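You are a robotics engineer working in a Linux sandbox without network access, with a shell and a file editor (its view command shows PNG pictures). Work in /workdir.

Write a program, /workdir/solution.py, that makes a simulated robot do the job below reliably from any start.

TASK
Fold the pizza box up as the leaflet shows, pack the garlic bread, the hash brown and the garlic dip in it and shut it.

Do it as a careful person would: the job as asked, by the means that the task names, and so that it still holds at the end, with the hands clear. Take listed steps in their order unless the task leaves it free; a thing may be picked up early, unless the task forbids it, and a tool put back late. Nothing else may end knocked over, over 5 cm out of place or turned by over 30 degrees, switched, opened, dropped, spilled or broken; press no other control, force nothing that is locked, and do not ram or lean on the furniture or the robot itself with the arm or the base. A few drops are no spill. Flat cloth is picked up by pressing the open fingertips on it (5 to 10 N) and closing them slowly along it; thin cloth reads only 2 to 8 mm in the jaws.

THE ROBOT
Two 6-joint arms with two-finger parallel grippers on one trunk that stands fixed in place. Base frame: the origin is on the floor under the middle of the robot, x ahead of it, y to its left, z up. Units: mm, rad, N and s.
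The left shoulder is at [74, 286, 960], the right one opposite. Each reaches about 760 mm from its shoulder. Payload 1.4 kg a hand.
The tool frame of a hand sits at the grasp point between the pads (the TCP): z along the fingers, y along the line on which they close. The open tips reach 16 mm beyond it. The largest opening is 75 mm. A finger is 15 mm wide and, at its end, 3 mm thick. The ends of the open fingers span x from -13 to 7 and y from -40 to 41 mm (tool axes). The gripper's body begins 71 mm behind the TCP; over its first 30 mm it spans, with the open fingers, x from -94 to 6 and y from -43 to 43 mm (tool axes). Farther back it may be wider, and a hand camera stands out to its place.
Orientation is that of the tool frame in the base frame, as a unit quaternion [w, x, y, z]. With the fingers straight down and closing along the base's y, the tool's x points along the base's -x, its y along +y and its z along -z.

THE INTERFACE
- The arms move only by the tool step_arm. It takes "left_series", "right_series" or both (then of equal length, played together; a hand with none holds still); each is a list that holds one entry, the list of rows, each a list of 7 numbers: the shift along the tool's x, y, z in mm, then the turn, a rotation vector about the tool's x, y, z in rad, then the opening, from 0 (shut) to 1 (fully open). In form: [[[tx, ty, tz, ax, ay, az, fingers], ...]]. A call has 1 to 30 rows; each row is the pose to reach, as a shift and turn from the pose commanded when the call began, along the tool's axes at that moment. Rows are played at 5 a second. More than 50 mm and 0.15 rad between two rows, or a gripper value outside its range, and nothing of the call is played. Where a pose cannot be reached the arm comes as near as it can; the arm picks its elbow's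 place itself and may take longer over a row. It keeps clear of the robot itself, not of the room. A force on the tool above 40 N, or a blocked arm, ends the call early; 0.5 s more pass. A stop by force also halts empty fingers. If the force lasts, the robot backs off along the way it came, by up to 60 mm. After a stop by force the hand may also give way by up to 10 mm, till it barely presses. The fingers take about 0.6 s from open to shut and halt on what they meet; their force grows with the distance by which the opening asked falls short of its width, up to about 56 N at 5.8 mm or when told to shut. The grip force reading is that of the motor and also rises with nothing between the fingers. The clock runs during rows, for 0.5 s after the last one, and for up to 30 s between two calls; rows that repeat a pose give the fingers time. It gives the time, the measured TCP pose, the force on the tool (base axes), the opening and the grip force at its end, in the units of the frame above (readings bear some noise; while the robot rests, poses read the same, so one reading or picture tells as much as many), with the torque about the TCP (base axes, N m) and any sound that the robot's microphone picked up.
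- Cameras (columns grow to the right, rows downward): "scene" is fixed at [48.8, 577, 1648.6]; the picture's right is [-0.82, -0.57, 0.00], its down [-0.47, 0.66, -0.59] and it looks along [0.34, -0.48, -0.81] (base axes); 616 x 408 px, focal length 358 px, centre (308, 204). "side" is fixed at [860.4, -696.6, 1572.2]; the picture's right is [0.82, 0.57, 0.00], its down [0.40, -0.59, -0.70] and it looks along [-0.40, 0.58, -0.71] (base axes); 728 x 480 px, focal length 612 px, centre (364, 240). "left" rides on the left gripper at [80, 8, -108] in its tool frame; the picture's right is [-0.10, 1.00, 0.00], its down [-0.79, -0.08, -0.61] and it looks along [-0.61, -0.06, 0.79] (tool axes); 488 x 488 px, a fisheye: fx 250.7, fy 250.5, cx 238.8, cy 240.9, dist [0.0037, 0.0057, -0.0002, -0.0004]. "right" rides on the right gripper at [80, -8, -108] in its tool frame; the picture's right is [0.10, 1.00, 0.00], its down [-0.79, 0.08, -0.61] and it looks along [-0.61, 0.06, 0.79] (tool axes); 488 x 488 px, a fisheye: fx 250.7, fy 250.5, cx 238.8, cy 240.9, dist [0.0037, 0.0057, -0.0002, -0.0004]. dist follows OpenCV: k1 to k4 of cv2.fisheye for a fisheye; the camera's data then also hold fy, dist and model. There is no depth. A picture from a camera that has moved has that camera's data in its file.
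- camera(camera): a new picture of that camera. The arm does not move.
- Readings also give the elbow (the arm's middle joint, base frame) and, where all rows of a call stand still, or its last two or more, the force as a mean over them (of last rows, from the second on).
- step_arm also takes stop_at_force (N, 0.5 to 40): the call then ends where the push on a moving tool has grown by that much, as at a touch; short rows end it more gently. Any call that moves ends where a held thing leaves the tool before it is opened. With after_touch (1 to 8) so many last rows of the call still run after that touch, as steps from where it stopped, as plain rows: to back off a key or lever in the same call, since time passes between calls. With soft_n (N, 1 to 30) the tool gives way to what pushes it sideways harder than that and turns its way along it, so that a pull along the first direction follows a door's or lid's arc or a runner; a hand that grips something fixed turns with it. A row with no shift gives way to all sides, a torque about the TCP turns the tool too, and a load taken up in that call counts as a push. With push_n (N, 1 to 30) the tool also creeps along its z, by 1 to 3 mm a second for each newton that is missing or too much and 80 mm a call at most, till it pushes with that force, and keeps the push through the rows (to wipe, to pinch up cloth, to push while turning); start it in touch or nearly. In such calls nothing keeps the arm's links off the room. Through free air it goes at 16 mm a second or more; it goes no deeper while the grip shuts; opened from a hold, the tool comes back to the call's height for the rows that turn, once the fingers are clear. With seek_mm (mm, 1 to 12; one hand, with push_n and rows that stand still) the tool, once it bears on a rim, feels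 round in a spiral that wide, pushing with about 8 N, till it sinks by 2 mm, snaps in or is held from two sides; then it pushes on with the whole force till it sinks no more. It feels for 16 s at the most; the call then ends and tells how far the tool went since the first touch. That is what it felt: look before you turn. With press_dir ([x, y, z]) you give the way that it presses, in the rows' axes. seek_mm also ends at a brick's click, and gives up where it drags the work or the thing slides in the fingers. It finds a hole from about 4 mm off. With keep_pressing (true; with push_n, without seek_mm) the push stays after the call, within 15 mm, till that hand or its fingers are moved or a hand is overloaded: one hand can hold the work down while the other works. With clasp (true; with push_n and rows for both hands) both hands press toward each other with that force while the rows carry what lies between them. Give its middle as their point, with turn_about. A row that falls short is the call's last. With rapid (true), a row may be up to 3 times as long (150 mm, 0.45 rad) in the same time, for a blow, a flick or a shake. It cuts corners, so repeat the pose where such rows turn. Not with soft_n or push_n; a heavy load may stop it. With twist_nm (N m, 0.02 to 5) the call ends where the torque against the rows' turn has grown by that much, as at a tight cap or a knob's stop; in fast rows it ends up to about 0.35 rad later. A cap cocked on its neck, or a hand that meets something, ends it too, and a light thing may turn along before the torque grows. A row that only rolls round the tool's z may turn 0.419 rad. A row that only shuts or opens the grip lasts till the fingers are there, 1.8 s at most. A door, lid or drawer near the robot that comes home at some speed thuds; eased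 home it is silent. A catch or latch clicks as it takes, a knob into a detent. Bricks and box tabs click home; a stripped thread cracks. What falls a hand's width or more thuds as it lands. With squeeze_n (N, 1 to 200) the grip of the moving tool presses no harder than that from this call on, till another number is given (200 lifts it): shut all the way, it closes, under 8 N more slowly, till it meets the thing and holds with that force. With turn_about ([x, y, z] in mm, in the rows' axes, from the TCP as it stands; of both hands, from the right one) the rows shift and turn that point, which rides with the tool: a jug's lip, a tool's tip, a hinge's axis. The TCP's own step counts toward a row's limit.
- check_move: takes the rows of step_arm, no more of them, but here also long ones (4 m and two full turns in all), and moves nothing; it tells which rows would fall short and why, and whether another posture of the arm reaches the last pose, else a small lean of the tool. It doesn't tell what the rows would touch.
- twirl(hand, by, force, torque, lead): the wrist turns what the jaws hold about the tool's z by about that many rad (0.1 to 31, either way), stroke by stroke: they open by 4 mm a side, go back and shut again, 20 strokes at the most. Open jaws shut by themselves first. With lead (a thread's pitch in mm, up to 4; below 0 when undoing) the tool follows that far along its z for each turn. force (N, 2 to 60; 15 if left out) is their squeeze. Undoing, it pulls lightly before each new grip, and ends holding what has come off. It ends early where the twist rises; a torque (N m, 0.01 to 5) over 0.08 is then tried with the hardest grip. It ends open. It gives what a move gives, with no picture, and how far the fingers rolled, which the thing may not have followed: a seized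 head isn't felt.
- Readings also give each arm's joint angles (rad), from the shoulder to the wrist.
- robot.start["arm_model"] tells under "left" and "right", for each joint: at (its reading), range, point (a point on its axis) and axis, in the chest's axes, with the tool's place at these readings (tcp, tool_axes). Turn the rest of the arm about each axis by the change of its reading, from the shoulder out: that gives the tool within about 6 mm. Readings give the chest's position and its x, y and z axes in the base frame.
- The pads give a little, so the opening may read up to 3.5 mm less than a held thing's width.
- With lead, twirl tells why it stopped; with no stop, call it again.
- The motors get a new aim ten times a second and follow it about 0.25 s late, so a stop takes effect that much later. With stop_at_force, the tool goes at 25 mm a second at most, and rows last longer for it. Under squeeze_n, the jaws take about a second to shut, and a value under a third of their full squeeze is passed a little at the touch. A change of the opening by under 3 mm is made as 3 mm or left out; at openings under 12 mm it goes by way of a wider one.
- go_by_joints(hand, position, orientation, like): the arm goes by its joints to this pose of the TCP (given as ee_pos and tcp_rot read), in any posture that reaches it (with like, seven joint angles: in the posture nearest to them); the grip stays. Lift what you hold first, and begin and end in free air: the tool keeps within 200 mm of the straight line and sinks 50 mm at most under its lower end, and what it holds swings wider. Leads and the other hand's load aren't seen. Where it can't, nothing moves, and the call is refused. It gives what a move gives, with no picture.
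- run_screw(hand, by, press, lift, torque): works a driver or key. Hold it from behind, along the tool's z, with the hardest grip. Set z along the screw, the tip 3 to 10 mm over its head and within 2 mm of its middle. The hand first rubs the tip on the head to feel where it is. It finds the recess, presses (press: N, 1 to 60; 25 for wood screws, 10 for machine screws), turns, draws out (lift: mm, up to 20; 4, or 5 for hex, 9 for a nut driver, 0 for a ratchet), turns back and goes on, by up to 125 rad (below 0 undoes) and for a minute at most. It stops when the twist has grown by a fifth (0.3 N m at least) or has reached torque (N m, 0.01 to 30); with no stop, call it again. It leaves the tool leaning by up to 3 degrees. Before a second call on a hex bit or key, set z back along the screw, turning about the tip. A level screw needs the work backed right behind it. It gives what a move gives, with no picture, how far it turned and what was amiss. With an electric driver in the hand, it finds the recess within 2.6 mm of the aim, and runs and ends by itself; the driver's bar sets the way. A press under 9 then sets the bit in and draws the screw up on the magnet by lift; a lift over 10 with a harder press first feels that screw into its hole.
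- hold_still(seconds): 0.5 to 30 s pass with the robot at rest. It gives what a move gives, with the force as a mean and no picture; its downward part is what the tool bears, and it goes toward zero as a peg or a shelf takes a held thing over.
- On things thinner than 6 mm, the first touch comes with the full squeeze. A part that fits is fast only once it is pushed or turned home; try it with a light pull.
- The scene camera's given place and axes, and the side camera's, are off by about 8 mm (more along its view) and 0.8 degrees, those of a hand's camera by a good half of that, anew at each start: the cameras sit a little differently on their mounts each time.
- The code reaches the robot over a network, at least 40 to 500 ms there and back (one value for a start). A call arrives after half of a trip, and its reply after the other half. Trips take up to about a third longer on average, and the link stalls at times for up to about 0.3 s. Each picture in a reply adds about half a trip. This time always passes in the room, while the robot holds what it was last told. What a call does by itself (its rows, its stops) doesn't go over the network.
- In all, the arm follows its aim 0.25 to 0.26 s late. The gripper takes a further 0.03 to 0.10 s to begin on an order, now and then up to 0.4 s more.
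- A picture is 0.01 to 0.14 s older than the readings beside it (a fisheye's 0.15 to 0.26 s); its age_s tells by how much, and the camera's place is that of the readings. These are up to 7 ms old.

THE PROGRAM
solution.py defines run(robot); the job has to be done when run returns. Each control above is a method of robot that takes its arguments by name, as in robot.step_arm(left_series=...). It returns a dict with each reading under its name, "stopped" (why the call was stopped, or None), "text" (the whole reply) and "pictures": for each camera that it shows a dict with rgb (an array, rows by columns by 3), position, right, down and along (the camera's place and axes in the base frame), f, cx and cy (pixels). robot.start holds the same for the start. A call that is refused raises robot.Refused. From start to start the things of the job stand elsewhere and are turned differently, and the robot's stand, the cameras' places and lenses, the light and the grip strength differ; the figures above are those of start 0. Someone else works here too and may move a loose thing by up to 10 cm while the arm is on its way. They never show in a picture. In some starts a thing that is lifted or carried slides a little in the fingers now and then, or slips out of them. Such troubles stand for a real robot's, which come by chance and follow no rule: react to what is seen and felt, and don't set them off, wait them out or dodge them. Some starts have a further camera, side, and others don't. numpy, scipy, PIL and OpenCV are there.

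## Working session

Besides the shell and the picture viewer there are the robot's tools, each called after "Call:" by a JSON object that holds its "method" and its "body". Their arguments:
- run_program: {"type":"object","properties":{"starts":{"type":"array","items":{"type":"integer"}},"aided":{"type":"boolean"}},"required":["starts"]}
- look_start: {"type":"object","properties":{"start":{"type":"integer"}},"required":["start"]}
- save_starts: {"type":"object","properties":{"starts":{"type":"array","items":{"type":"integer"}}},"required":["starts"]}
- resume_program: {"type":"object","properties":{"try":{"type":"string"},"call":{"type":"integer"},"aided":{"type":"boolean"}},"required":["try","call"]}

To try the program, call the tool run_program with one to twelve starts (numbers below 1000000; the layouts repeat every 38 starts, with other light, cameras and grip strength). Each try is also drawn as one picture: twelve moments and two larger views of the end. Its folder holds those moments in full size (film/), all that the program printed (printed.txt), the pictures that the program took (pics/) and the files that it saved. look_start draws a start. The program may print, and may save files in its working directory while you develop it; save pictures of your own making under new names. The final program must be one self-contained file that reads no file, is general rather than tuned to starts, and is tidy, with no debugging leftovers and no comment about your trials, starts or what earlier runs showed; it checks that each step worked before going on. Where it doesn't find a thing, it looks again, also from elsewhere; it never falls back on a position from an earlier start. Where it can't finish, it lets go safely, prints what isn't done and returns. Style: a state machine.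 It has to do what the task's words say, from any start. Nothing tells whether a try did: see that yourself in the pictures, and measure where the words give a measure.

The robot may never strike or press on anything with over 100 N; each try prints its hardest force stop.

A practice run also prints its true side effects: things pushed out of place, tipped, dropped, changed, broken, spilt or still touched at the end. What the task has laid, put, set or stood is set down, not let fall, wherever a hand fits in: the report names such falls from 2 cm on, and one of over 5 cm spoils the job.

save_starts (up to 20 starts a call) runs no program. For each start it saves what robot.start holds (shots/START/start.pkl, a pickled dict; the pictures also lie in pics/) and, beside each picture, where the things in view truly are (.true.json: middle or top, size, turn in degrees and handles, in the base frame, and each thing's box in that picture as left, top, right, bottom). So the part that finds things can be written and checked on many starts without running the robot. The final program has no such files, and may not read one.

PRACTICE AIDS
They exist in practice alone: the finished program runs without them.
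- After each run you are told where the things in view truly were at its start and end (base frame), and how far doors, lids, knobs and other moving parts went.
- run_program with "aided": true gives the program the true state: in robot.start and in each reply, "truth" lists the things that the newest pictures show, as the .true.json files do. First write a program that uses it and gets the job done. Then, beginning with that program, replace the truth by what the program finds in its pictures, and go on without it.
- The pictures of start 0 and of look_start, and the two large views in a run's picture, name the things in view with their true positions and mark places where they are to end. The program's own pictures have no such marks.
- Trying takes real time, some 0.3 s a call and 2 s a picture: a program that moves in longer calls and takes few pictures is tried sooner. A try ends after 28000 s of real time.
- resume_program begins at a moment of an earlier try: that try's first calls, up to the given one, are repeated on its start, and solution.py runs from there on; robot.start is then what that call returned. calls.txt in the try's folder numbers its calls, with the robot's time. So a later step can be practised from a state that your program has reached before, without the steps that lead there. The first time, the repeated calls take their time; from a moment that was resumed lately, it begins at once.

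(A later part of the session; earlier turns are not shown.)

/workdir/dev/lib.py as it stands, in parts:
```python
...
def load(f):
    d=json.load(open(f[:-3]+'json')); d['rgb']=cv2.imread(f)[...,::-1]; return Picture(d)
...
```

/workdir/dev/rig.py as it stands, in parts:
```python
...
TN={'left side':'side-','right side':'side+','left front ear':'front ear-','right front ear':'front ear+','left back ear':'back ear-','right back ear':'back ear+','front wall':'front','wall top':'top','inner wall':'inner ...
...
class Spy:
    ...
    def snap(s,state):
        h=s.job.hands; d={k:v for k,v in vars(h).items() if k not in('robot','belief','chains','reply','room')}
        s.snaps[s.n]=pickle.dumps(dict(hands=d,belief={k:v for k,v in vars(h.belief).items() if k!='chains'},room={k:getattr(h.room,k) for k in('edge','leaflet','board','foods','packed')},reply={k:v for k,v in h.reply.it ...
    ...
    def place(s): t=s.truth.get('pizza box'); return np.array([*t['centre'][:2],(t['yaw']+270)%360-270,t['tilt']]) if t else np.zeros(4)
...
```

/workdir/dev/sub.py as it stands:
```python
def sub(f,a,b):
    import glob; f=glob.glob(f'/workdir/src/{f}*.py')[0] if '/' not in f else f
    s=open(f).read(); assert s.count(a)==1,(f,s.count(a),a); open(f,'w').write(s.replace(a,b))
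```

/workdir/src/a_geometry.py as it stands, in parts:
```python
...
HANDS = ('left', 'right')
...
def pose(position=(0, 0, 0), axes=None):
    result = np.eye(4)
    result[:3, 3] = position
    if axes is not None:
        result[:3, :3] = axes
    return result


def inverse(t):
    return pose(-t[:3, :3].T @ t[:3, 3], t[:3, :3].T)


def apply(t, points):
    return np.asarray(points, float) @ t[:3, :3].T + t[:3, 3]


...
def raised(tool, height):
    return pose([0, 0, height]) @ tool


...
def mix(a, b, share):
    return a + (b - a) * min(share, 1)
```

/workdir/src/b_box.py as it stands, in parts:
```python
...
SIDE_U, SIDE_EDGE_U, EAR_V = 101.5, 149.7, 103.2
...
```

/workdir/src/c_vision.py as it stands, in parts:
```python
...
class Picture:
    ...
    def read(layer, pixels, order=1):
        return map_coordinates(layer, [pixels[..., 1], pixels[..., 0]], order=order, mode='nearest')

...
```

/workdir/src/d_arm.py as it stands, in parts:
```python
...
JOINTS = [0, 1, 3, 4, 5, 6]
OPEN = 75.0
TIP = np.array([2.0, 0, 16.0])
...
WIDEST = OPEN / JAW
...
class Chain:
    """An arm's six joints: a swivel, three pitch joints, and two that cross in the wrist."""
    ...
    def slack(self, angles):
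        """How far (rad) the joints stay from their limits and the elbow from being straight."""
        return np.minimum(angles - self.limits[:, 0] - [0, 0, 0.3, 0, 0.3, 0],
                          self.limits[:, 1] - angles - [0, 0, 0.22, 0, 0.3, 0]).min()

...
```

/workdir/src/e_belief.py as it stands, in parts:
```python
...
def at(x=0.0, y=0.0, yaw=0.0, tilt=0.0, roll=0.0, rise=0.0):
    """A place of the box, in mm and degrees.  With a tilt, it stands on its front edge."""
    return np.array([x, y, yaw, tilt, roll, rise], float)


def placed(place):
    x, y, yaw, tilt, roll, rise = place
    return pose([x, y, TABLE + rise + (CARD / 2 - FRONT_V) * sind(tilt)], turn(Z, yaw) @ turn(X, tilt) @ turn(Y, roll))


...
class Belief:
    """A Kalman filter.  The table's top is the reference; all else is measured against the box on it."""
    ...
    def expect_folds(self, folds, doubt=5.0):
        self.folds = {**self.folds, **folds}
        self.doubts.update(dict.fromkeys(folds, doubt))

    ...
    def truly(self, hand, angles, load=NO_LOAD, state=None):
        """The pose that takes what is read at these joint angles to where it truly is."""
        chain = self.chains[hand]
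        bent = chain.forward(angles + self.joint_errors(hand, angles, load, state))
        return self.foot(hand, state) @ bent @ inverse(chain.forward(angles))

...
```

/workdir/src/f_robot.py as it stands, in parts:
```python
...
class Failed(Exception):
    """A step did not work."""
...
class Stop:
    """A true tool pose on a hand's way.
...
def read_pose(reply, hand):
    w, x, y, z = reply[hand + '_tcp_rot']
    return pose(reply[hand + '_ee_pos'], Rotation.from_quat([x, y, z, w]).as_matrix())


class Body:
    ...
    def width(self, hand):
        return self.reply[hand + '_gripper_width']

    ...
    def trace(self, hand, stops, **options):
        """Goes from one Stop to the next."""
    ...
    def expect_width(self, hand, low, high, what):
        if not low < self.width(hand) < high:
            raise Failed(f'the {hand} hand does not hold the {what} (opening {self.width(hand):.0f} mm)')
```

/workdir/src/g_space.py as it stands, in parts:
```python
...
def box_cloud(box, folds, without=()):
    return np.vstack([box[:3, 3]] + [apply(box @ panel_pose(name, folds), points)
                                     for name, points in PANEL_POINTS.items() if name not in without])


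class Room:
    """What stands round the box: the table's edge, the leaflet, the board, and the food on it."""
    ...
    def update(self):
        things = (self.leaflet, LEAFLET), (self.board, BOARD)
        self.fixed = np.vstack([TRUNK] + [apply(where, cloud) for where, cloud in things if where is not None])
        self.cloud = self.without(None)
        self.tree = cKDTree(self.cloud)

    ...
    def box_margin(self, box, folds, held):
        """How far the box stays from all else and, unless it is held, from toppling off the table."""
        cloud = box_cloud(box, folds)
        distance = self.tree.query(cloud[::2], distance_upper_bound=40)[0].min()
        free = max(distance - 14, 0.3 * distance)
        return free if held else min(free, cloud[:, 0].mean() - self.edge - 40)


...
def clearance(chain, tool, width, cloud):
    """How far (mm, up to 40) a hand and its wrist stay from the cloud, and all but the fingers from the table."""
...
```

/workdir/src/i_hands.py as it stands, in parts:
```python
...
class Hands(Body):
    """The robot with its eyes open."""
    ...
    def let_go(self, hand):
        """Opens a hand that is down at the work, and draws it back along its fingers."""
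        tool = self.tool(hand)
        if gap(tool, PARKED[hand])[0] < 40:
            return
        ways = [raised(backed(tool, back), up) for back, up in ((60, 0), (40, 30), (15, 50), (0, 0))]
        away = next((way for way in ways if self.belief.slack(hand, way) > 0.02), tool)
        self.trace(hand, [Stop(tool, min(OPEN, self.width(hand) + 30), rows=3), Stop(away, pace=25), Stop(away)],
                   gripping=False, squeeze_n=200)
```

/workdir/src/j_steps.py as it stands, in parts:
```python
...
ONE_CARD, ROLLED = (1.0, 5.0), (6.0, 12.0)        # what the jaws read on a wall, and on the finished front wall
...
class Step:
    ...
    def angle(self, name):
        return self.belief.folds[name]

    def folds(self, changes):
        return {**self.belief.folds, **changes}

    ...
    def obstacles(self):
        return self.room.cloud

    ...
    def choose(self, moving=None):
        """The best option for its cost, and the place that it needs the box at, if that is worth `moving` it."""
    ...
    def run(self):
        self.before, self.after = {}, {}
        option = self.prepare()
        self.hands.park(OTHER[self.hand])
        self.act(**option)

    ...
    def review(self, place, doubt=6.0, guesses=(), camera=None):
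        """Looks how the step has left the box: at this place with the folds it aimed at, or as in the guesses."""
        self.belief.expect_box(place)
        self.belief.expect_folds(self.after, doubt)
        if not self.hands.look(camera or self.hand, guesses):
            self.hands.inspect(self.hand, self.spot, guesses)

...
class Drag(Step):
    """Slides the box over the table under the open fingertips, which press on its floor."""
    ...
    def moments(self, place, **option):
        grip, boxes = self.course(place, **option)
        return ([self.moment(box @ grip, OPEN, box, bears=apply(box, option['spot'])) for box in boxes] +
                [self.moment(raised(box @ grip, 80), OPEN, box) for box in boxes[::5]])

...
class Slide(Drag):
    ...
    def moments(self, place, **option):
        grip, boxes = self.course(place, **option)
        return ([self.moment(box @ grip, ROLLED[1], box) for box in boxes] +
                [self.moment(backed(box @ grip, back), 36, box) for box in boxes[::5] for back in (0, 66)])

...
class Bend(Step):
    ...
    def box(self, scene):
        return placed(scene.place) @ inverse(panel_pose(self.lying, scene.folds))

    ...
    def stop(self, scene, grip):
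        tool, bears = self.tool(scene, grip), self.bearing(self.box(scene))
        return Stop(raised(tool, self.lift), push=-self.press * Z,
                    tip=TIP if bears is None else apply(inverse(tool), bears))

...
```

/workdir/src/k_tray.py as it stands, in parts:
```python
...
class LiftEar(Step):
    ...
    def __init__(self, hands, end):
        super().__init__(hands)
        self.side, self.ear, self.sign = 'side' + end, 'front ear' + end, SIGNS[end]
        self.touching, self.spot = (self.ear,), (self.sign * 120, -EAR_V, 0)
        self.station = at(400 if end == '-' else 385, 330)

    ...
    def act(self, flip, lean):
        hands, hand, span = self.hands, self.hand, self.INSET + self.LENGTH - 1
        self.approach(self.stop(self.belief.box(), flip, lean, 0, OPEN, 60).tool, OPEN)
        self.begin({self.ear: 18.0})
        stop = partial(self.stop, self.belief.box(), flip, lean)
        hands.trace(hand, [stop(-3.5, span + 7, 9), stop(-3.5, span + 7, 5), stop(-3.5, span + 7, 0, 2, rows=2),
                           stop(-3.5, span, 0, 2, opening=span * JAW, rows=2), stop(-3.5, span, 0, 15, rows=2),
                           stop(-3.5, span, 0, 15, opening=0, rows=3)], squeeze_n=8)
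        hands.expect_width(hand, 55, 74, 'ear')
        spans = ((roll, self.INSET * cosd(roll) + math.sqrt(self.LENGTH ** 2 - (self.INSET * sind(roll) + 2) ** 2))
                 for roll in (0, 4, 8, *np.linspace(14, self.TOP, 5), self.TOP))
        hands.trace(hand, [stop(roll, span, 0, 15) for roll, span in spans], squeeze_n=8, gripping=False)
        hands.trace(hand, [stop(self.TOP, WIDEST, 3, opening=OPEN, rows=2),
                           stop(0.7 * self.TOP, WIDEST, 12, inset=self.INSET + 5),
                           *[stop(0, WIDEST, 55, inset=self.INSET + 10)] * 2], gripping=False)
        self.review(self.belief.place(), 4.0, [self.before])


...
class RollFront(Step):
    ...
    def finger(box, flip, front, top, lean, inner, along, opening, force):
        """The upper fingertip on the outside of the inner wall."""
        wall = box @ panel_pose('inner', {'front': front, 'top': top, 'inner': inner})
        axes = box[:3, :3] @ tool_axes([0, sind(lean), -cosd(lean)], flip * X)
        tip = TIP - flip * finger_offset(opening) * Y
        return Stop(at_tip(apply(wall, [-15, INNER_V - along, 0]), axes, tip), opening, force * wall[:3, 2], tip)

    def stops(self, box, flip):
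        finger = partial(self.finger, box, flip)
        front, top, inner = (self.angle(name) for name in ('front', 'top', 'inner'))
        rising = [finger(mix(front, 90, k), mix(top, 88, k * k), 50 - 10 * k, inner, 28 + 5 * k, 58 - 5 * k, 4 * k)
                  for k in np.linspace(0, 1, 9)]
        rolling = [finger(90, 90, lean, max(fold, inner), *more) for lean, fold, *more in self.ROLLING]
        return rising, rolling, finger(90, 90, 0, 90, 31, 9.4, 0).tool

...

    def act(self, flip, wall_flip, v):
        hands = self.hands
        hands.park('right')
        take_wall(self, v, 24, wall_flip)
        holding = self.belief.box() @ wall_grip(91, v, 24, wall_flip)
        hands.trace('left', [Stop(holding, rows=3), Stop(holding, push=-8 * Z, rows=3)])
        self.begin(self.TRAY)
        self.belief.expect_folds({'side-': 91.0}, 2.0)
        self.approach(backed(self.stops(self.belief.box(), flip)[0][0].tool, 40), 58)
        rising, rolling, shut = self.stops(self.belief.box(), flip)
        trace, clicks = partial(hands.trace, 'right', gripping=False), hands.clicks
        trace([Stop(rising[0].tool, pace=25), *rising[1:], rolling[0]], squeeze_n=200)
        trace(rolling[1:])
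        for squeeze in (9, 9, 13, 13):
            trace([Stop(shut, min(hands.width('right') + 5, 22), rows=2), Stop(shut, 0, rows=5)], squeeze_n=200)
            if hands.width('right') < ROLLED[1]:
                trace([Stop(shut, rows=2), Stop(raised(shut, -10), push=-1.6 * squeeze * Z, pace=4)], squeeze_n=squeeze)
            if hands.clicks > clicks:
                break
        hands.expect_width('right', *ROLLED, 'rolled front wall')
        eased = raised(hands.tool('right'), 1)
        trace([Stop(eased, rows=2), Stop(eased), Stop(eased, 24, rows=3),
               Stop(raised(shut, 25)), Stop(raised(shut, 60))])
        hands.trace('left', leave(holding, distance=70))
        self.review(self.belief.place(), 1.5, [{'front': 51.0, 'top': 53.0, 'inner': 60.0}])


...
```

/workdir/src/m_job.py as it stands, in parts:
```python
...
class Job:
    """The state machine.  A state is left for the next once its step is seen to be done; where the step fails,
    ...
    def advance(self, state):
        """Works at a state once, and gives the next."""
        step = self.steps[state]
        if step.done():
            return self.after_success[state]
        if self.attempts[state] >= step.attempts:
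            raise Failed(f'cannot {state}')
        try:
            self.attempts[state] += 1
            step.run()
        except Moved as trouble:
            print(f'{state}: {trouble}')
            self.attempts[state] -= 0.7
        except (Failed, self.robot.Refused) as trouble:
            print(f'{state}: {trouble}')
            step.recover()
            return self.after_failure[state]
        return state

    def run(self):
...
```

```bash
cd /workdir && cat > dev/snap.py <<'P'
exec(open('/workdir/dev/lib.py').read())
def load_job(run,n):
    D=pickle.load(open(glob.glob(f'/workdir/runs/{run[:3]}_start{run[4:]}')[0]+'/log.pkl','rb')); d=pickle.loads(D['snaps'][n])
    def init(h,robot):
        vars(h).update(d['hands']); h.robot=robot; h.reply=d['reply']; h.chains={k:Chain(d['model'][k],np.array([0,0,960.])) for k in HANDS}
        h.belief=Belief(h.chains); vars(h.belief).update(d['belief']); h.room=Room(); vars(h.room).update(d['room']); h.room.update()
    Hands.__init__=init; job=Job(None); return job,job.steps[d['state']],D
def why(step,place,option):
    M=step.moments(place,**option); h=step.hands
    return [(m.hand[0],round(100*h.belief.slack(m.hand,m.tool)),round(clearance(h.chains[m.hand],m.tool,m.width,np.vstack([step.obstacles(),box_cloud(m.box,m.folds,m.touching)]))),round(h.room.box_margin(m.box,m.folds,m.held)),*([round(m.bears[0]-h.room.edge-6)] if m.bears is not None else [])) for m in M]
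P
python3 - <<'P'
exec(open('/workdir/dev/snap.py').read())
job,st,D=load_job('072_207',71); b=st.belief; print(b.place(),{k:round(v) for k,v in b.folds.items()},st.hands.barred)
for p in (b.place(),at(400,330,8),at(380,330,8)):
    print(p,why(st,p,dict(flip=1,lean=0)))
    d=Drag(st.hands,p); print(d.choose(), why(d,b.place(),d.options[0][1]))
P
```

```text
[356.9 328.6  -1.3   0.    0.    0. ] {'front': 0, 'top': 0, 'inner': 0, 'back': 0, 'lid': 0, 'flap': 0, 'side-': 7, 'front ear-': 8, 'back ear-': 0, 'wing-': 0, 'side+': 0, 'front ear+': 0, 'back ear+': 0, 'wing+': 0} {'left': [], 'right': []}
[356.9 328.6  -1.3   0.    0.    0. ] [('l', 30, -11, 109, 17), ('l', 22, -8, 109, 17), ('l', 33, -14, 109, 17), ('l', 38, 38, 109, 17)]
({'spot': (0, 0, 3.0), 'spin': 0, 'tilt': 0, 'bulge': -30}, None) [('l', 78, 40, 109, 140), ('l', 78, 40, 109, 140), ('l', 78, 40, 109, 140), ('l', 78, 40, 109, 140), ('l', 78, 40, 109, 140), ('l', 78, 40, 109, 140), ('l', 72, 40, 109), ('l', 72, 40, 109)]
[400. 330.   8.   0.   0.   0.] [('l', 40, 0, 139, 79), ('l', 43, 1, 139, 79), ('l', 62, 2, 139, 79), ('l', 65, 40, 139, 79)]
({'spot': (0, 0, 3.0), 'spin': 0, 'tilt': 0, 'bulge': 0}, None) [('l', 78, 40, 109, 140), ('l', 82, 40, 115, 148), ('l', 87, 40, 121, 157), ('l', 91, 40, 127, 166), ('l', 93, 40, 133, 174), ('l', 91, 40, 139, 183), ('l', 72, 40, 109), ('l', 64, 40, 139)]
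[380. 330.   8.   0.   0.   0.] [('l', 32, -6, 119, 59), ('l', 35, -1, 119, 59), ('l', 53, 2, 119, 59), ('l', 57, 40, 119, 59)]
({'spot': (0, 0, 3.0), 'spin': 0, 'tilt': 0, 'bulge': -30}, None) [('l', 78, 40, 109, 140), ('l', 80, 40, 111, 144), ('l', 83, 40, 113, 149), ('l', 85, 40, 115, 154), ('l', 87, 40, 117, 158), ('l', 90, 40, 119, 163), ('l', 72, 40, 109), ('l', 68, 40, 119)]
```

```bash
cd /workdir && cat > dev/rolls.py <<'P'
exec(open('/workdir/dev/lib.py').read())
for d in sys.argv[1:]:
    D=pickle.load(open(glob.glob(f'/workdir/runs/{d[:3]}_start{d[4:]}')[0]+'/log.pkl','rb')); L=D['log']
    ch={k:Chain(D['model'][k],np.array([0,0,960.])) for k in HANDS}; B=Belief(ch); print(d); k=0
    for i,x in enumerate(L):
        if x['state'].startswith('roll') and 'right_series' in x['kw']:
            P=[l for l in D['looks'] if l['n']<x['n']]; N=[l for l in D['looks'] if l['n']>x['n']]
            if not P or P[-1]['camera']!='right': continue
            P=P[-1]; B.state=(N[0] if N else P)['state'].copy(); R=x['reply']; T=x['true']['pizza box']; box=placed(at(*(np.r_[T['centre'][:2],T['yaw']]+P['err'])))
            ang=np.array(R['right_joint angles'])[JOINTS]; load=np.r_[R['right_force'],R['right_moment']]; t=inverse(box)@B.truly('right',ang,load)@read_pose(R,'right')
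            F={v:x['true']['pizza box '+k]['now'] for k,v in TN.items() if 'pizza box '+k in x['true']}
            if F['front']>60 and apply(t,TIP)[2]<60: print('  ',x['n'],len(x['kw']['right_series'][0]),'sq',x['kw'].get('squeeze_n'),'w%.1f g%.0f'%(R['right_gripper_width'],R['right_gripper_force']),apply(t,TIP),'F',box[:3,:3].T@load[:3],'top %.0f inner %.0f s %.0f %.0f fe %.0f %.0f'%(F['top'],F['inner'],F['side-'],F['side+'],F['front ear-'],F['front ear+']),'click' if 'click' in R['text'] else '')
P
python3 dev/rolls.py 066_35 067_15 067_9 069_41 069_61 070_98 070_117 072_155 072_264 072_176
```

```text
066_35
067_15
   145 11 sq 200 w52.1 g2 [-15.9 -91.8  32.1] F [-0.5 -1.6  4.5] top 91 inner 7 s 91 91 fe 90 102 
   146 10 sq None w21.1 g9 [-14.8 -99.9  22.2] F [-0.4  2.8  5.7] top 98 inner 61 s 91 91 fe 90 90 
   147 7 sq 200 w16.3 g55 [-16.1 -98.8  22.9] F [ 0.4 -2.4  3.3] top 80 inner 85 s 91 90 fe 90 90 
   148 7 sq 200 w8.4 g53 [ -15.9 -104.7   23.4] F [ 0.5 -1.7  1.6] top 70 inner 110 s 91 90 fe 90 90 
   149 9 sq 9 w9.4 g12 [ -14.7 -103.7   10.2] F [-0.5 -0.3 15.2] top 84 inner 97 s 91 90 fe 90 90 click
   150 5 sq None w24.2 g0 [ -12.9 -107.1    5. ] F [0.2 0.  1.6] top 83 inner 96 s 91 90 fe 90 90 
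067_9
   151 11 sq 200 w51.8 g1 [-14.9 -92.2  29.3] F [-0.3 -1.3  2.4] top 92 inner 7 s 91 90 fe 90 91 
   152 10 sq None w20.7 g3 [ -12.9 -102.    20.3] F [-0.9 -0.3  1. ] top 83 inner 79 s 91 90 fe 90 90 
   153 3 sq None w18.5 g10 [ -10.8 -101.    20.8] F [2.  6.2 5.2] top 83 inner 82 s 91 90 fe 90 90 
   154 7 sq 200 w8.4 g58 [ -12.1 -103.5   18.7] F [2.2 1.2 1.8] top 70 inner 111 s 91 90 fe 90 90 
   155 9 sq 9 w9.2 g11 [ -11.7 -105.3    7.1] F [-1.  -0.4 14.2] top 83 inner 98 s 91 90 fe 90 90 click
069_41
   154 11 sq 200 w52.2 g1 [-15.  -93.5  28.6] F [-0.4 -2.   3.9] top 94 inner 8 s 91 90 fe 90 91 
   155 10 sq None w21.1 g8 [ -13.7 -101.5   21.6] F [-0.6  2.3  5.9] top 97 inner 62 s 91 90 fe 90 90 
   156 7 sq 200 w17.8 g56 [ -15.6 -100.6   21.5] F [ 0.6 -5.1  2.7] top 84 inner 78 s 91 90 fe 90 90 
   157 7 sq 200 w15.9 g53 [ -14.6 -100.4   21.4] F [ 1.2 -4.4  4.1] top 78 inner 88 s 91 90 fe 90 90 
   158 7 sq 200 w8.5 g58 [ -13.7 -103.1   20.9] F [3.5 0.5 4.7] top 69 inner 111 s 91 88 fe 90 90 
   159 11 sq 13 w9.2 g10 [ -10.9 -105.1    3.9] F [-0.   0.5 19.3] top 84 inner 97 s 91 89 fe 90 90 click
069_61
   150 11 sq 200 w54.6 g1 [-14.6 -92.   30. ] F [ 1.3 -0.5  2.8] top 90 inner 8 s 91 89 fe 90 94 
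   151 10 sq None w21.1 g13 [ -14.6 -102.2   20.1] F [-0.8  0.7  3.7] top 97 inner 62 s 91 90 fe 90 90 
   152 7 sq 200 w16.5 g50 [ -15.7 -100.2   21.1] F [ 2.1 -3.   2.9] top 80 inner 84 s 90 89 fe 90 90 
   153 7 sq 200 w8.4 g49 [ -15.6 -104.4   21.4] F [ 2.5 -0.9  2.9] top 70 inner 111 s 91 89 fe 90 90 
   154 9 sq 9 w9.4 g9 [ -14.  -105.3    5.2] F [-0.5  0.2 10.9] top 84 inner 97 s 91 89 fe 90 90 click
070_98
   167 11 sq 200 w52.1 g0 [-14.1 -92.5  30. ] F [-0.3 -1.5  4.4] top 93 inner 7 s 91 90 fe 90 94 
   168 10 sq None w20.4 g3 [-12.1 -99.7  24. ] F [0.6 3.3 7.5] top 98 inner 61 s 91 90 fe 90 90 
   169 7 sq 200 w16.6 g52 [-11.4 -97.6  24. ] F [ 1.9 -2.   5.8] top 83 inner 80 s 91 90 fe 90 90 
   170 7 sq 200 w13.7 g50 [-12.9 -98.1  23.3] F [ 3.5 -1.6  8. ] top 73 inner 96 s 91 90 fe 90 90 
   171 7 sq 200 w8.4 g53 [ -14.3 -102.8   22.4] F [ 1.1 -1.8  3.9] top 70 inner 110 s 91 90 fe 90 90 
   172 11 sq 13 w9.4 g16 [ -11.7 -102.5    9.8] F [-0.3  0.3 24.1] top 83 inner 97 s 91 90 fe 90 90 click
070_117
   162 11 sq 200 w54.7 g0 [-15.4 -93.4  28.9] F [-0.8 -1.1  2.6] top 94 inner 6 s 90 90 fe 90 91 
   163 10 sq None w21.3 g8 [ -14.2 -101.2   21.1] F [-0.1  2.1  4.6] top 97 inner 61 s 90 90 fe 90 90 
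   164 7 sq 200 w8.5 g58 [ -18.2 -103.6   20.3] F [ 0.3 -1.5  2.3] top 70 inner 110 s 90 90 fe 90 90 
   165 9 sq 9 w9.2 g12 [ -16.  -106.2    7.1] F [-0.8 -3.  12.9] top 83 inner 97 s 90 90 fe 90 90 click
072_155
   222 11 sq 200 w52.2 g0 [-13.8 -92.4  30. ] F [ 0.6 -1.6  3.8] top 93 inner 8 s 91 89 fe 90 91 
   223 10 sq None w21.0 g8 [ -12.6 -100.9   21.3] F [-1.4  2.4  5.2] top 97 inner 61 s 91 90 fe 90 90 
   224 7 sq 200 w15.0 g46 [-15.2 -99.9  21.8] F [ 1.  -3.7  3. ] top 76 inner 91 s 91 90 fe 90 90 
   225 7 sq 200 w8.7 g33 [ -14.2 -103.2   22.9] F [ 2.3 -0.4  5.1] top 70 inner 110 s 91 90 fe 90 90 
   226 9 sq 9 w8.7 g33 [ -16.8 -106.    20.7] F [-0.3 -2.8 27.9] top 72 inner 108 s 91 90 fe 90 90 
   227 7 sq 200 w8.4 g58 [ -13.7 -103.1   17. ] F [-0.4 -0.  -0.9] top 70 inner 110 s 91 90 fe 90 90 
   228 11 sq 13 w9.3 g10 [ -10.7 -103.8    2.6] F [-0.6  0.2 17. ] top 83 inner 97 s 91 90 fe 90 90 click
072_264
   208 11 sq 200 w52.2 g0 [-15.2 -93.6  29.2] F [-0.1 -1.7  3.9] top 96 inner 7 s 91 90 fe 90 90 
   209 10 sq None w21.1 g7 [-13.7 -98.5  22.9] F [0.7 1.8 6.3] top 98 inner 59 s 91 90 fe 90 90 
   210 7 sq 200 w17.6 g57 [-11.9 -96.3  24.1] F [ 1.9 -1.2  5.2] top 87 inner 74 s 90 90 fe 90 90 
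   211 7 sq 200 w8.3 g57 [ -13.7 -103.8   22.8] F [ 0.9 -1.   5.6] top 70 inner 110 s 91 90 fe 90 90 
   212 10 sq 9 w9.3 g11 [ -11.7 -104.4    7. ] F [-0.7 -1.5 13.7] top 84 inner 97 s 91 90 fe 90 90 click
072_176
   197 11 sq 200 w52.1 g0 [-17.  -91.5  28.3] F [-0.4 -0.9  3.4] top 96 inner 8 s 91 90 fe 90 90 
   198 10 sq None w21.6 g16 [-14.4 -98.9  22.6] F [-0.2  1.   4.8] top 98 inner 59 s 90 90 fe 90 90 
   199 7 sq 200 w18.2 g44 [-14.  -98.1  23.2] F [ 0.7 -1.5  4.4] top 86 inner 76 s 91 90 fe 90 90 
   200 7 sq 200 w15.4 g42 [-15.8 -99.7  24.2] F [-0.5 -2.4  1.6] top 78 inner 88 s 91 90 fe 90 90 
   201 7 sq 200 w13.4 g45 [ -14.7 -101.5   23.2] F [ 0.4 -3.7  0. ] top 72 inner 98 s 91 90 fe 90 90 
   202 7 sq 200 w11.8 g43 [ -15.  -101.9   24.6] F [-0.3 -3.8  1.6] top 70 inner 103 s 91 90 fe 90 90 
   203 11 sq 13 w12.9 g12 [ -13.8 -101.5    6.9] F [-0.5  0.  18.7] top 70 inner 105 s 91 90 fe 90 90 
   204 7 sq 200 w32.5 g0 [ -11.6 -103.6    4.9] F [1.  2.6 1.8] top 70 inner 105 s 91 90 fe 90 90 
```

```bash
cd /workdir && python3 - <<'P'
exec(open('dev/sub.py').read())
sub('k_', "self.touching, self.spot = (self.ear,), (self.sign * 120, -EAR_V, 0)", "self.touching, self.spot = (self.ear, self.side, 'back ear' + end), (self.sign * 120, -EAR_V, 0)")
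sub('k_', """        hands.trace(hand, [stop(self.TOP, WIDEST, 3, opening=OPEN, rows=2),
""", """        slipped = hands.width(hand) < 48
        hands.trace(hand, [stop(self.TOP, WIDEST, 3, opening=OPEN, rows=2),
""")
sub('k_', """        self.review(self.belief.place(), 4.0, [self.before])
""", """        self.belief.expect_folds({self.side: self.angle(self.side) / 3}, 0.5)
        self.review(self.belief.place(), 4.0, [self.before])
        if slipped:
            self.belief.expect_folds({self.ear: min(self.angle(self.ear), 7.0)})
""")
sub('k_', """        rising = [finger(mix(front, 90, k), mix(top, 88, k * k), 50 - 10 * k, inner, 28 + 5 * k, 58 - 5 * k, 4 * k)
                  for k in np.linspace(0, 1, 9)]
        rolling = [finger(90, 90, lean, max(fold, inner), *more) for lean, fold, *more in self.ROLLING]
""", """        rolling = [finger(90, 90, lean, max(fold, min(inner, 15)), *more) for lean, fold, *more in self.ROLLING]
        if inner < 30:
            rising = [finger(mix(front, 90, k), mix(top, 88, k * k), 50 - 10 * k, inner, 28 + 5 * k, 58 - 5 * k, 4 * k)
                      for k in np.linspace(0, 1, 9)]
        else:        # the inner wall has been bent before, so the lower finger raises the front wall
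            rising = [Stop(pose(k * box[:3, :3] @ [0, -42, 14]) @ rolling[0].tool, 58) for k in np.linspace(1, 0, 6)]
""")
sub('k_', """        for squeeze in (9, 9, 13, 13):
            trace([Stop(shut, min(hands.width('right') + 5, 22), rows=2), Stop(shut, 0, rows=5)], squeeze_n=200)
            if hands.width('right') < ROLLED[1]:
                trace([Stop(shut, rows=2), Stop(raised(shut, -10), push=-1.6 * squeeze * Z, pace=4)], squeeze_n=squeeze)
            if hands.clicks > clicks:
                break
        hands.expect_width('right', *ROLLED, 'rolled front wall')
""", """        for squeeze in (9, 13, 13, 16):
            tool = self.flatten(shut)
            trace([Stop(tool, rows=2), Stop(raised(shut, -10), push=-1.6 * squeeze * Z, pace=4)], squeeze_n=squeeze)
            if hands.clicks > clicks:
                break
        hands.expect_width('right', *ROLLED, 'rolled front wall')
""")
sub('k_', """    def act(self, flip, wall_flip, v):
""", """    def flatten(self, shut):
        \"\"\"Squeezes till the tabs have scraped over the floor, each time lower down for a longer lever.\"\"\"
        hands = self.hands
        for k in range(12):
            tool = raised(shut, -min(3 * k, 9))
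            hands.trace('right', [Stop(tool, min(hands.width('right') + 5, 22), rows=2), Stop(tool, 0, rows=6)],
                        gripping=False, squeeze_n=200)
            if hands.width('right') < 9.8:
                return tool
        raise Failed('the inner wall does not go down')

    def act(self, flip, wall_flip, v):
""")
sub('i_', """        \"\"\"Opens a hand that is down at the work, and draws it back along its fingers.\"\"\"
        tool = self.tool(hand)
""", """        \"\"\"Eases a hand that is down at the work, opens it, and draws it back along its fingers.\"\"\"
        tool = raised(self.tool(hand), 1)
""")
sub('i_', """        self.trace(hand, [Stop(tool, min(OPEN, self.width(hand) + 30), rows=3), Stop(away, pace=25), Stop(away)],
                   gripping=False, squeeze_n=200)
""", """        self.trace(hand, [Stop(tool, rows=2), Stop(tool), Stop(tool, min(OPEN, self.width(hand) + 30), rows=3),
                          Stop(away, pace=25), Stop(away)], gripping=False, squeeze_n=200)
""")
sub('m_', """            step.recover()
            return self.after_failure[state]
        return state
""", """            self.recover(step)
            return self.after_failure[state]
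        return state

    def recover(self, step):
        for _ in range(2):
            with contextlib.suppress(Failed, self.robot.Refused):
                return step.recover()
        return step.recover()
""")
P
grep -n "openings" src/*.py
```

```text
src/f_robot.py:42:        self.openings = {hand: start[hand + '_gripper_width'] for hand in HANDS}
src/f_robot.py:66:    def play(self, hand, commands, openings, gripping=True, **options):
src/f_robot.py:72:                    for step, width in zip(steps, openings)]
src/f_robot.py:78:            reached, self.openings[hand] = commands[done - 1], openings[done - 1]
src/f_robot.py:80:            commands, openings = commands[done:], openings[done:]
src/f_robot.py:87:                openings = [self.openings[hand]] * 3 + openings
src/f_robot.py:91:        chain, commands, openings = self.chains[hand], [self.commands[hand]], [self.openings[hand]]
src/f_robot.py:100:            openings += [openings[-1] if stop.opening is None else stop.opening] * count
src/f_robot.py:101:        self.play(hand, commands[1:], openings[1:], **options)
```

```bash
cd /workdir && wc -l src/*.py && cat dev/dry.py && cat dev/mk
```

```text
   113 src/a_geometry.py
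   133 src/b_box.py
   236 src/c_vision.py
   159 src/d_arm.py
   141 src/e_belief.py
   105 src/f_robot.py
   133 src/g_space.py
    97 src/h_survey.py
   170 src/i_hands.py
   384 src/j_steps.py
   369 src/k_tray.py
   264 src/l_lid.py
   181 src/m_job.py
  2485 total
"""dry run: a robot that just follows its rows.  dry.py [-v] layouts"""
import os; os.environ['OMP_NUM_THREADS']=os.environ['OPENBLAS_NUM_THREADS']='1'
exec(open('/workdir/dev/lib.py').read())
LAY=pickle.load(open('/workdir/dev/layouts.pkl','rb')); RM=pickle.load(open('/workdir/dev/room.pkl','rb'))
EDGE={i:e for e,l in {310:(3,4,6,11,14,18,26,27,28,36),260:(0,5,9,10,12,13,19,21,25,31,33,37),210:(2,7,15,16,17,20,30,32,34,35),160:(1,8,22,23,24,29)}.items() for i in l}
class Fake:
    class Refused(Exception): pass
    def __init__(s,n):
        s.start=pickle.load(open(f'/workdir/shots/{n}/start.pkl','rb')); s.r=dict(s.start); s.ch={h:Chain(s.start['arm_model'][h],np.array(s.start['chest position'])) for h in HANDS}; s.worst=9
    def step_arm(s,**kw):
        for h in HANDS:
            if h+'_series' in kw:
                rows=np.array(kw[h+'_series'][0]); json.dumps(kw); T0=read_pose(s.r,h); Ts=[T0]+[T0@pose(r[:3],rotation(r[3:6])) for r in rows]
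                assert len(rows)<=30 and all(gap(a,b)[0]<=50 and gap(a,b)[1]<=.15 for a,b in zip(Ts,Ts[1:])),'row too long'
                k=s.ch[h].slack(s.ch[h].solve(np.array(Ts)))
                if k<-0.01: OUT.append('LIMIT %s %s %.2f'%(STATE[0],h,k)+str(np.minimum(s.ch[h].solve(np.array(Ts))-s.ch[h].limits[:,0],s.ch[h].limits[:,1]-s.ch[h].solve(np.array(Ts))).min(0).round(2).tolist()))
                T=Ts[-1]; q=Rotation.from_matrix(T[:3,:3]).as_quat(); a=s.ch[h].solve([T])[0]
                s.r.update({h+'_ee_pos':T[:3,3],h+'_tcp_rot':[q[3],*q[:3]],h+'_gripper_width':max(2.2,rows[-1,6]*75),h+'_joint angles':np.insert(a,2,0),'t':s.r['t']+.2*len(rows)+.8,'text':'click'})
        return dict(s.r)
    def hold_still(s,seconds): s.r['t']+=seconds; return dict(s.r)
def survey(step):
    r=step.room; L=LAY[N]; t=L['pizza box']; step.belief.expect_box(at(*t['centre'][:2],t['yaw'])); r.edge=EDGE[N]; r.leaflet=placed(at(*RM[N]['leaf']))
    r.foods={k:pose([*L[k]['centre'][:2],750],turn(Z,L[k]['yaw'])) for k in FOODS}; spots=np.array([w[:2,3] for w in r.foods.values()]); row=np.linalg.svd(spots-spots.mean(0))[2][0]
    r.board=placed(at(*spots.mean(0),math.degrees(math.atan2(row[1],row[0])))); r.update(); step.finished=True; step.hands.park(*HANDS)
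Survey.run=survey; Hands.look=lambda *a:True; Hands.picture=lambda *a:None; Hands.recognise=lambda *a:True; Body.expect_width=lambda *a:None
def spy_(step,near): step.room.note_food(step.name,near,step.belief.box())
Pack.spy=spy_; choose0=Step.choose; DEPTH=[0]; STATE=['']
def why(step,place,option):
    M=step.moments(place,**option); h=step.hands
    return [(m.hand[0],round(100*h.belief.slack(m.hand,m.tool)),round(clearance(h.chains[m.hand],m.tool,m.width,np.vstack([step.obstacles(),box_cloud(m.box,m.folds,m.touching)]))),round(h.room.box_margin(m.box,m.folds,m.held)),*([round(m.bears[0]-h.room.edge-6)] if m.bears is not None else [])) for m in M]
def choose(step,moving=None):
    DEPTH[0]+=1; t=time.time()
    try: c=choose0(step,moving)
    finally: DEPTH[0]-=1
    if not DEPTH[0]:
        if c is None:
            p=step.station if step.station is not None else step.belief.place(); o=max(step.options,key=lambda o:step.hands.margin(step.moments(p,**o[1]),-99,step.obstacles()))[1]
            OUT.append(f'NONE {STATE[0]} {type(step).__name__} {p[:4]} {o} {why(step,p,o)}'); raise KeyboardInterrupt
        m=step.hands.margin(step.moments(step.belief.place() if c[1] is None else c[1],**c[0]),-99,step.obstacles()); cost=[a for a,o in step.options if o is c[0]][0]
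        if V: OUT.append(' '.join(map(str,('\n ',STATE[0],'|',type(step).__name__,*c[0].values(),'' if c[1] is None else 'GO %s'%c[1][:4],'m%.0f'%m,'%.1fs'%(time.time()-t)))))
        elif c[1] is None and (m<5 or cost>=5): OUT.append('%s:m%.0f/c%.0f'%(STATE[0].replace(' the','')+('(%s)'%type(step).__name__ if isinstance(step,(Drag,Carry)) else ''),m,cost))
        MOVES[0]+=c[1] is not None
    return c
Step.choose=choose; adv0=Job.advance
def advance(job,state): STATE[0]=state; return adv0(job,state)
Job.advance=advance
if __name__=='__main__':
    V='-v' in sys.argv
    for N in [int(a) for a in sys.argv[1:] if a!='-v']:
        OUT=[]; MOVES=[0]; fake=Fake(N); t0=time.time(); job=Job(fake); job.withdraw=lambda:None
        import io; buf=io.StringIO()
        with contextlib.redirect_stdout(buf), contextlib.suppress(KeyboardInterrupt): job.run()
        print(N,'e%d'%EDGE[N],'t%.0f moves %d cpu %.0f'%(fake.r['t'],MOVES[0],time.time()-t0),*OUT,buf.getvalue().replace('The box is folded, packed and shut.','OK').strip(),flush=True)
#!/bin/bash
# dev/mk final | dev/mk [-s "stop state"] [-v] [run call]
cd /workdir
if [ "$1" = final ]; then cat src/*.py > solution.py; exit; fi
cat src/*.py dev/rig.py > solution.py
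while true; do case "$1" in
 -s) echo "STOP_AT='$2'" >> solution.py; shift 2;;
 -v) echo "VERBOSE=True" >> solution.py; shift;;
 -x) cat "$2" >> solution.py; shift 2;;
 *) break;; esac; done
if [ -n "$1" ]; then python3 - "$1" "$2" >> solution.py <<'P'
import sys,pickle,base64,zlib,glob
D=pickle.load(open(glob.glob(f'/workdir/runs/{sys.argv[1]}*/log.pkl')[0],'rb')); n=int(sys.argv[2])
print('RESUME=',(n,base64.b64encode(zlib.compress(D['snaps'][n]))))
P
fi
```

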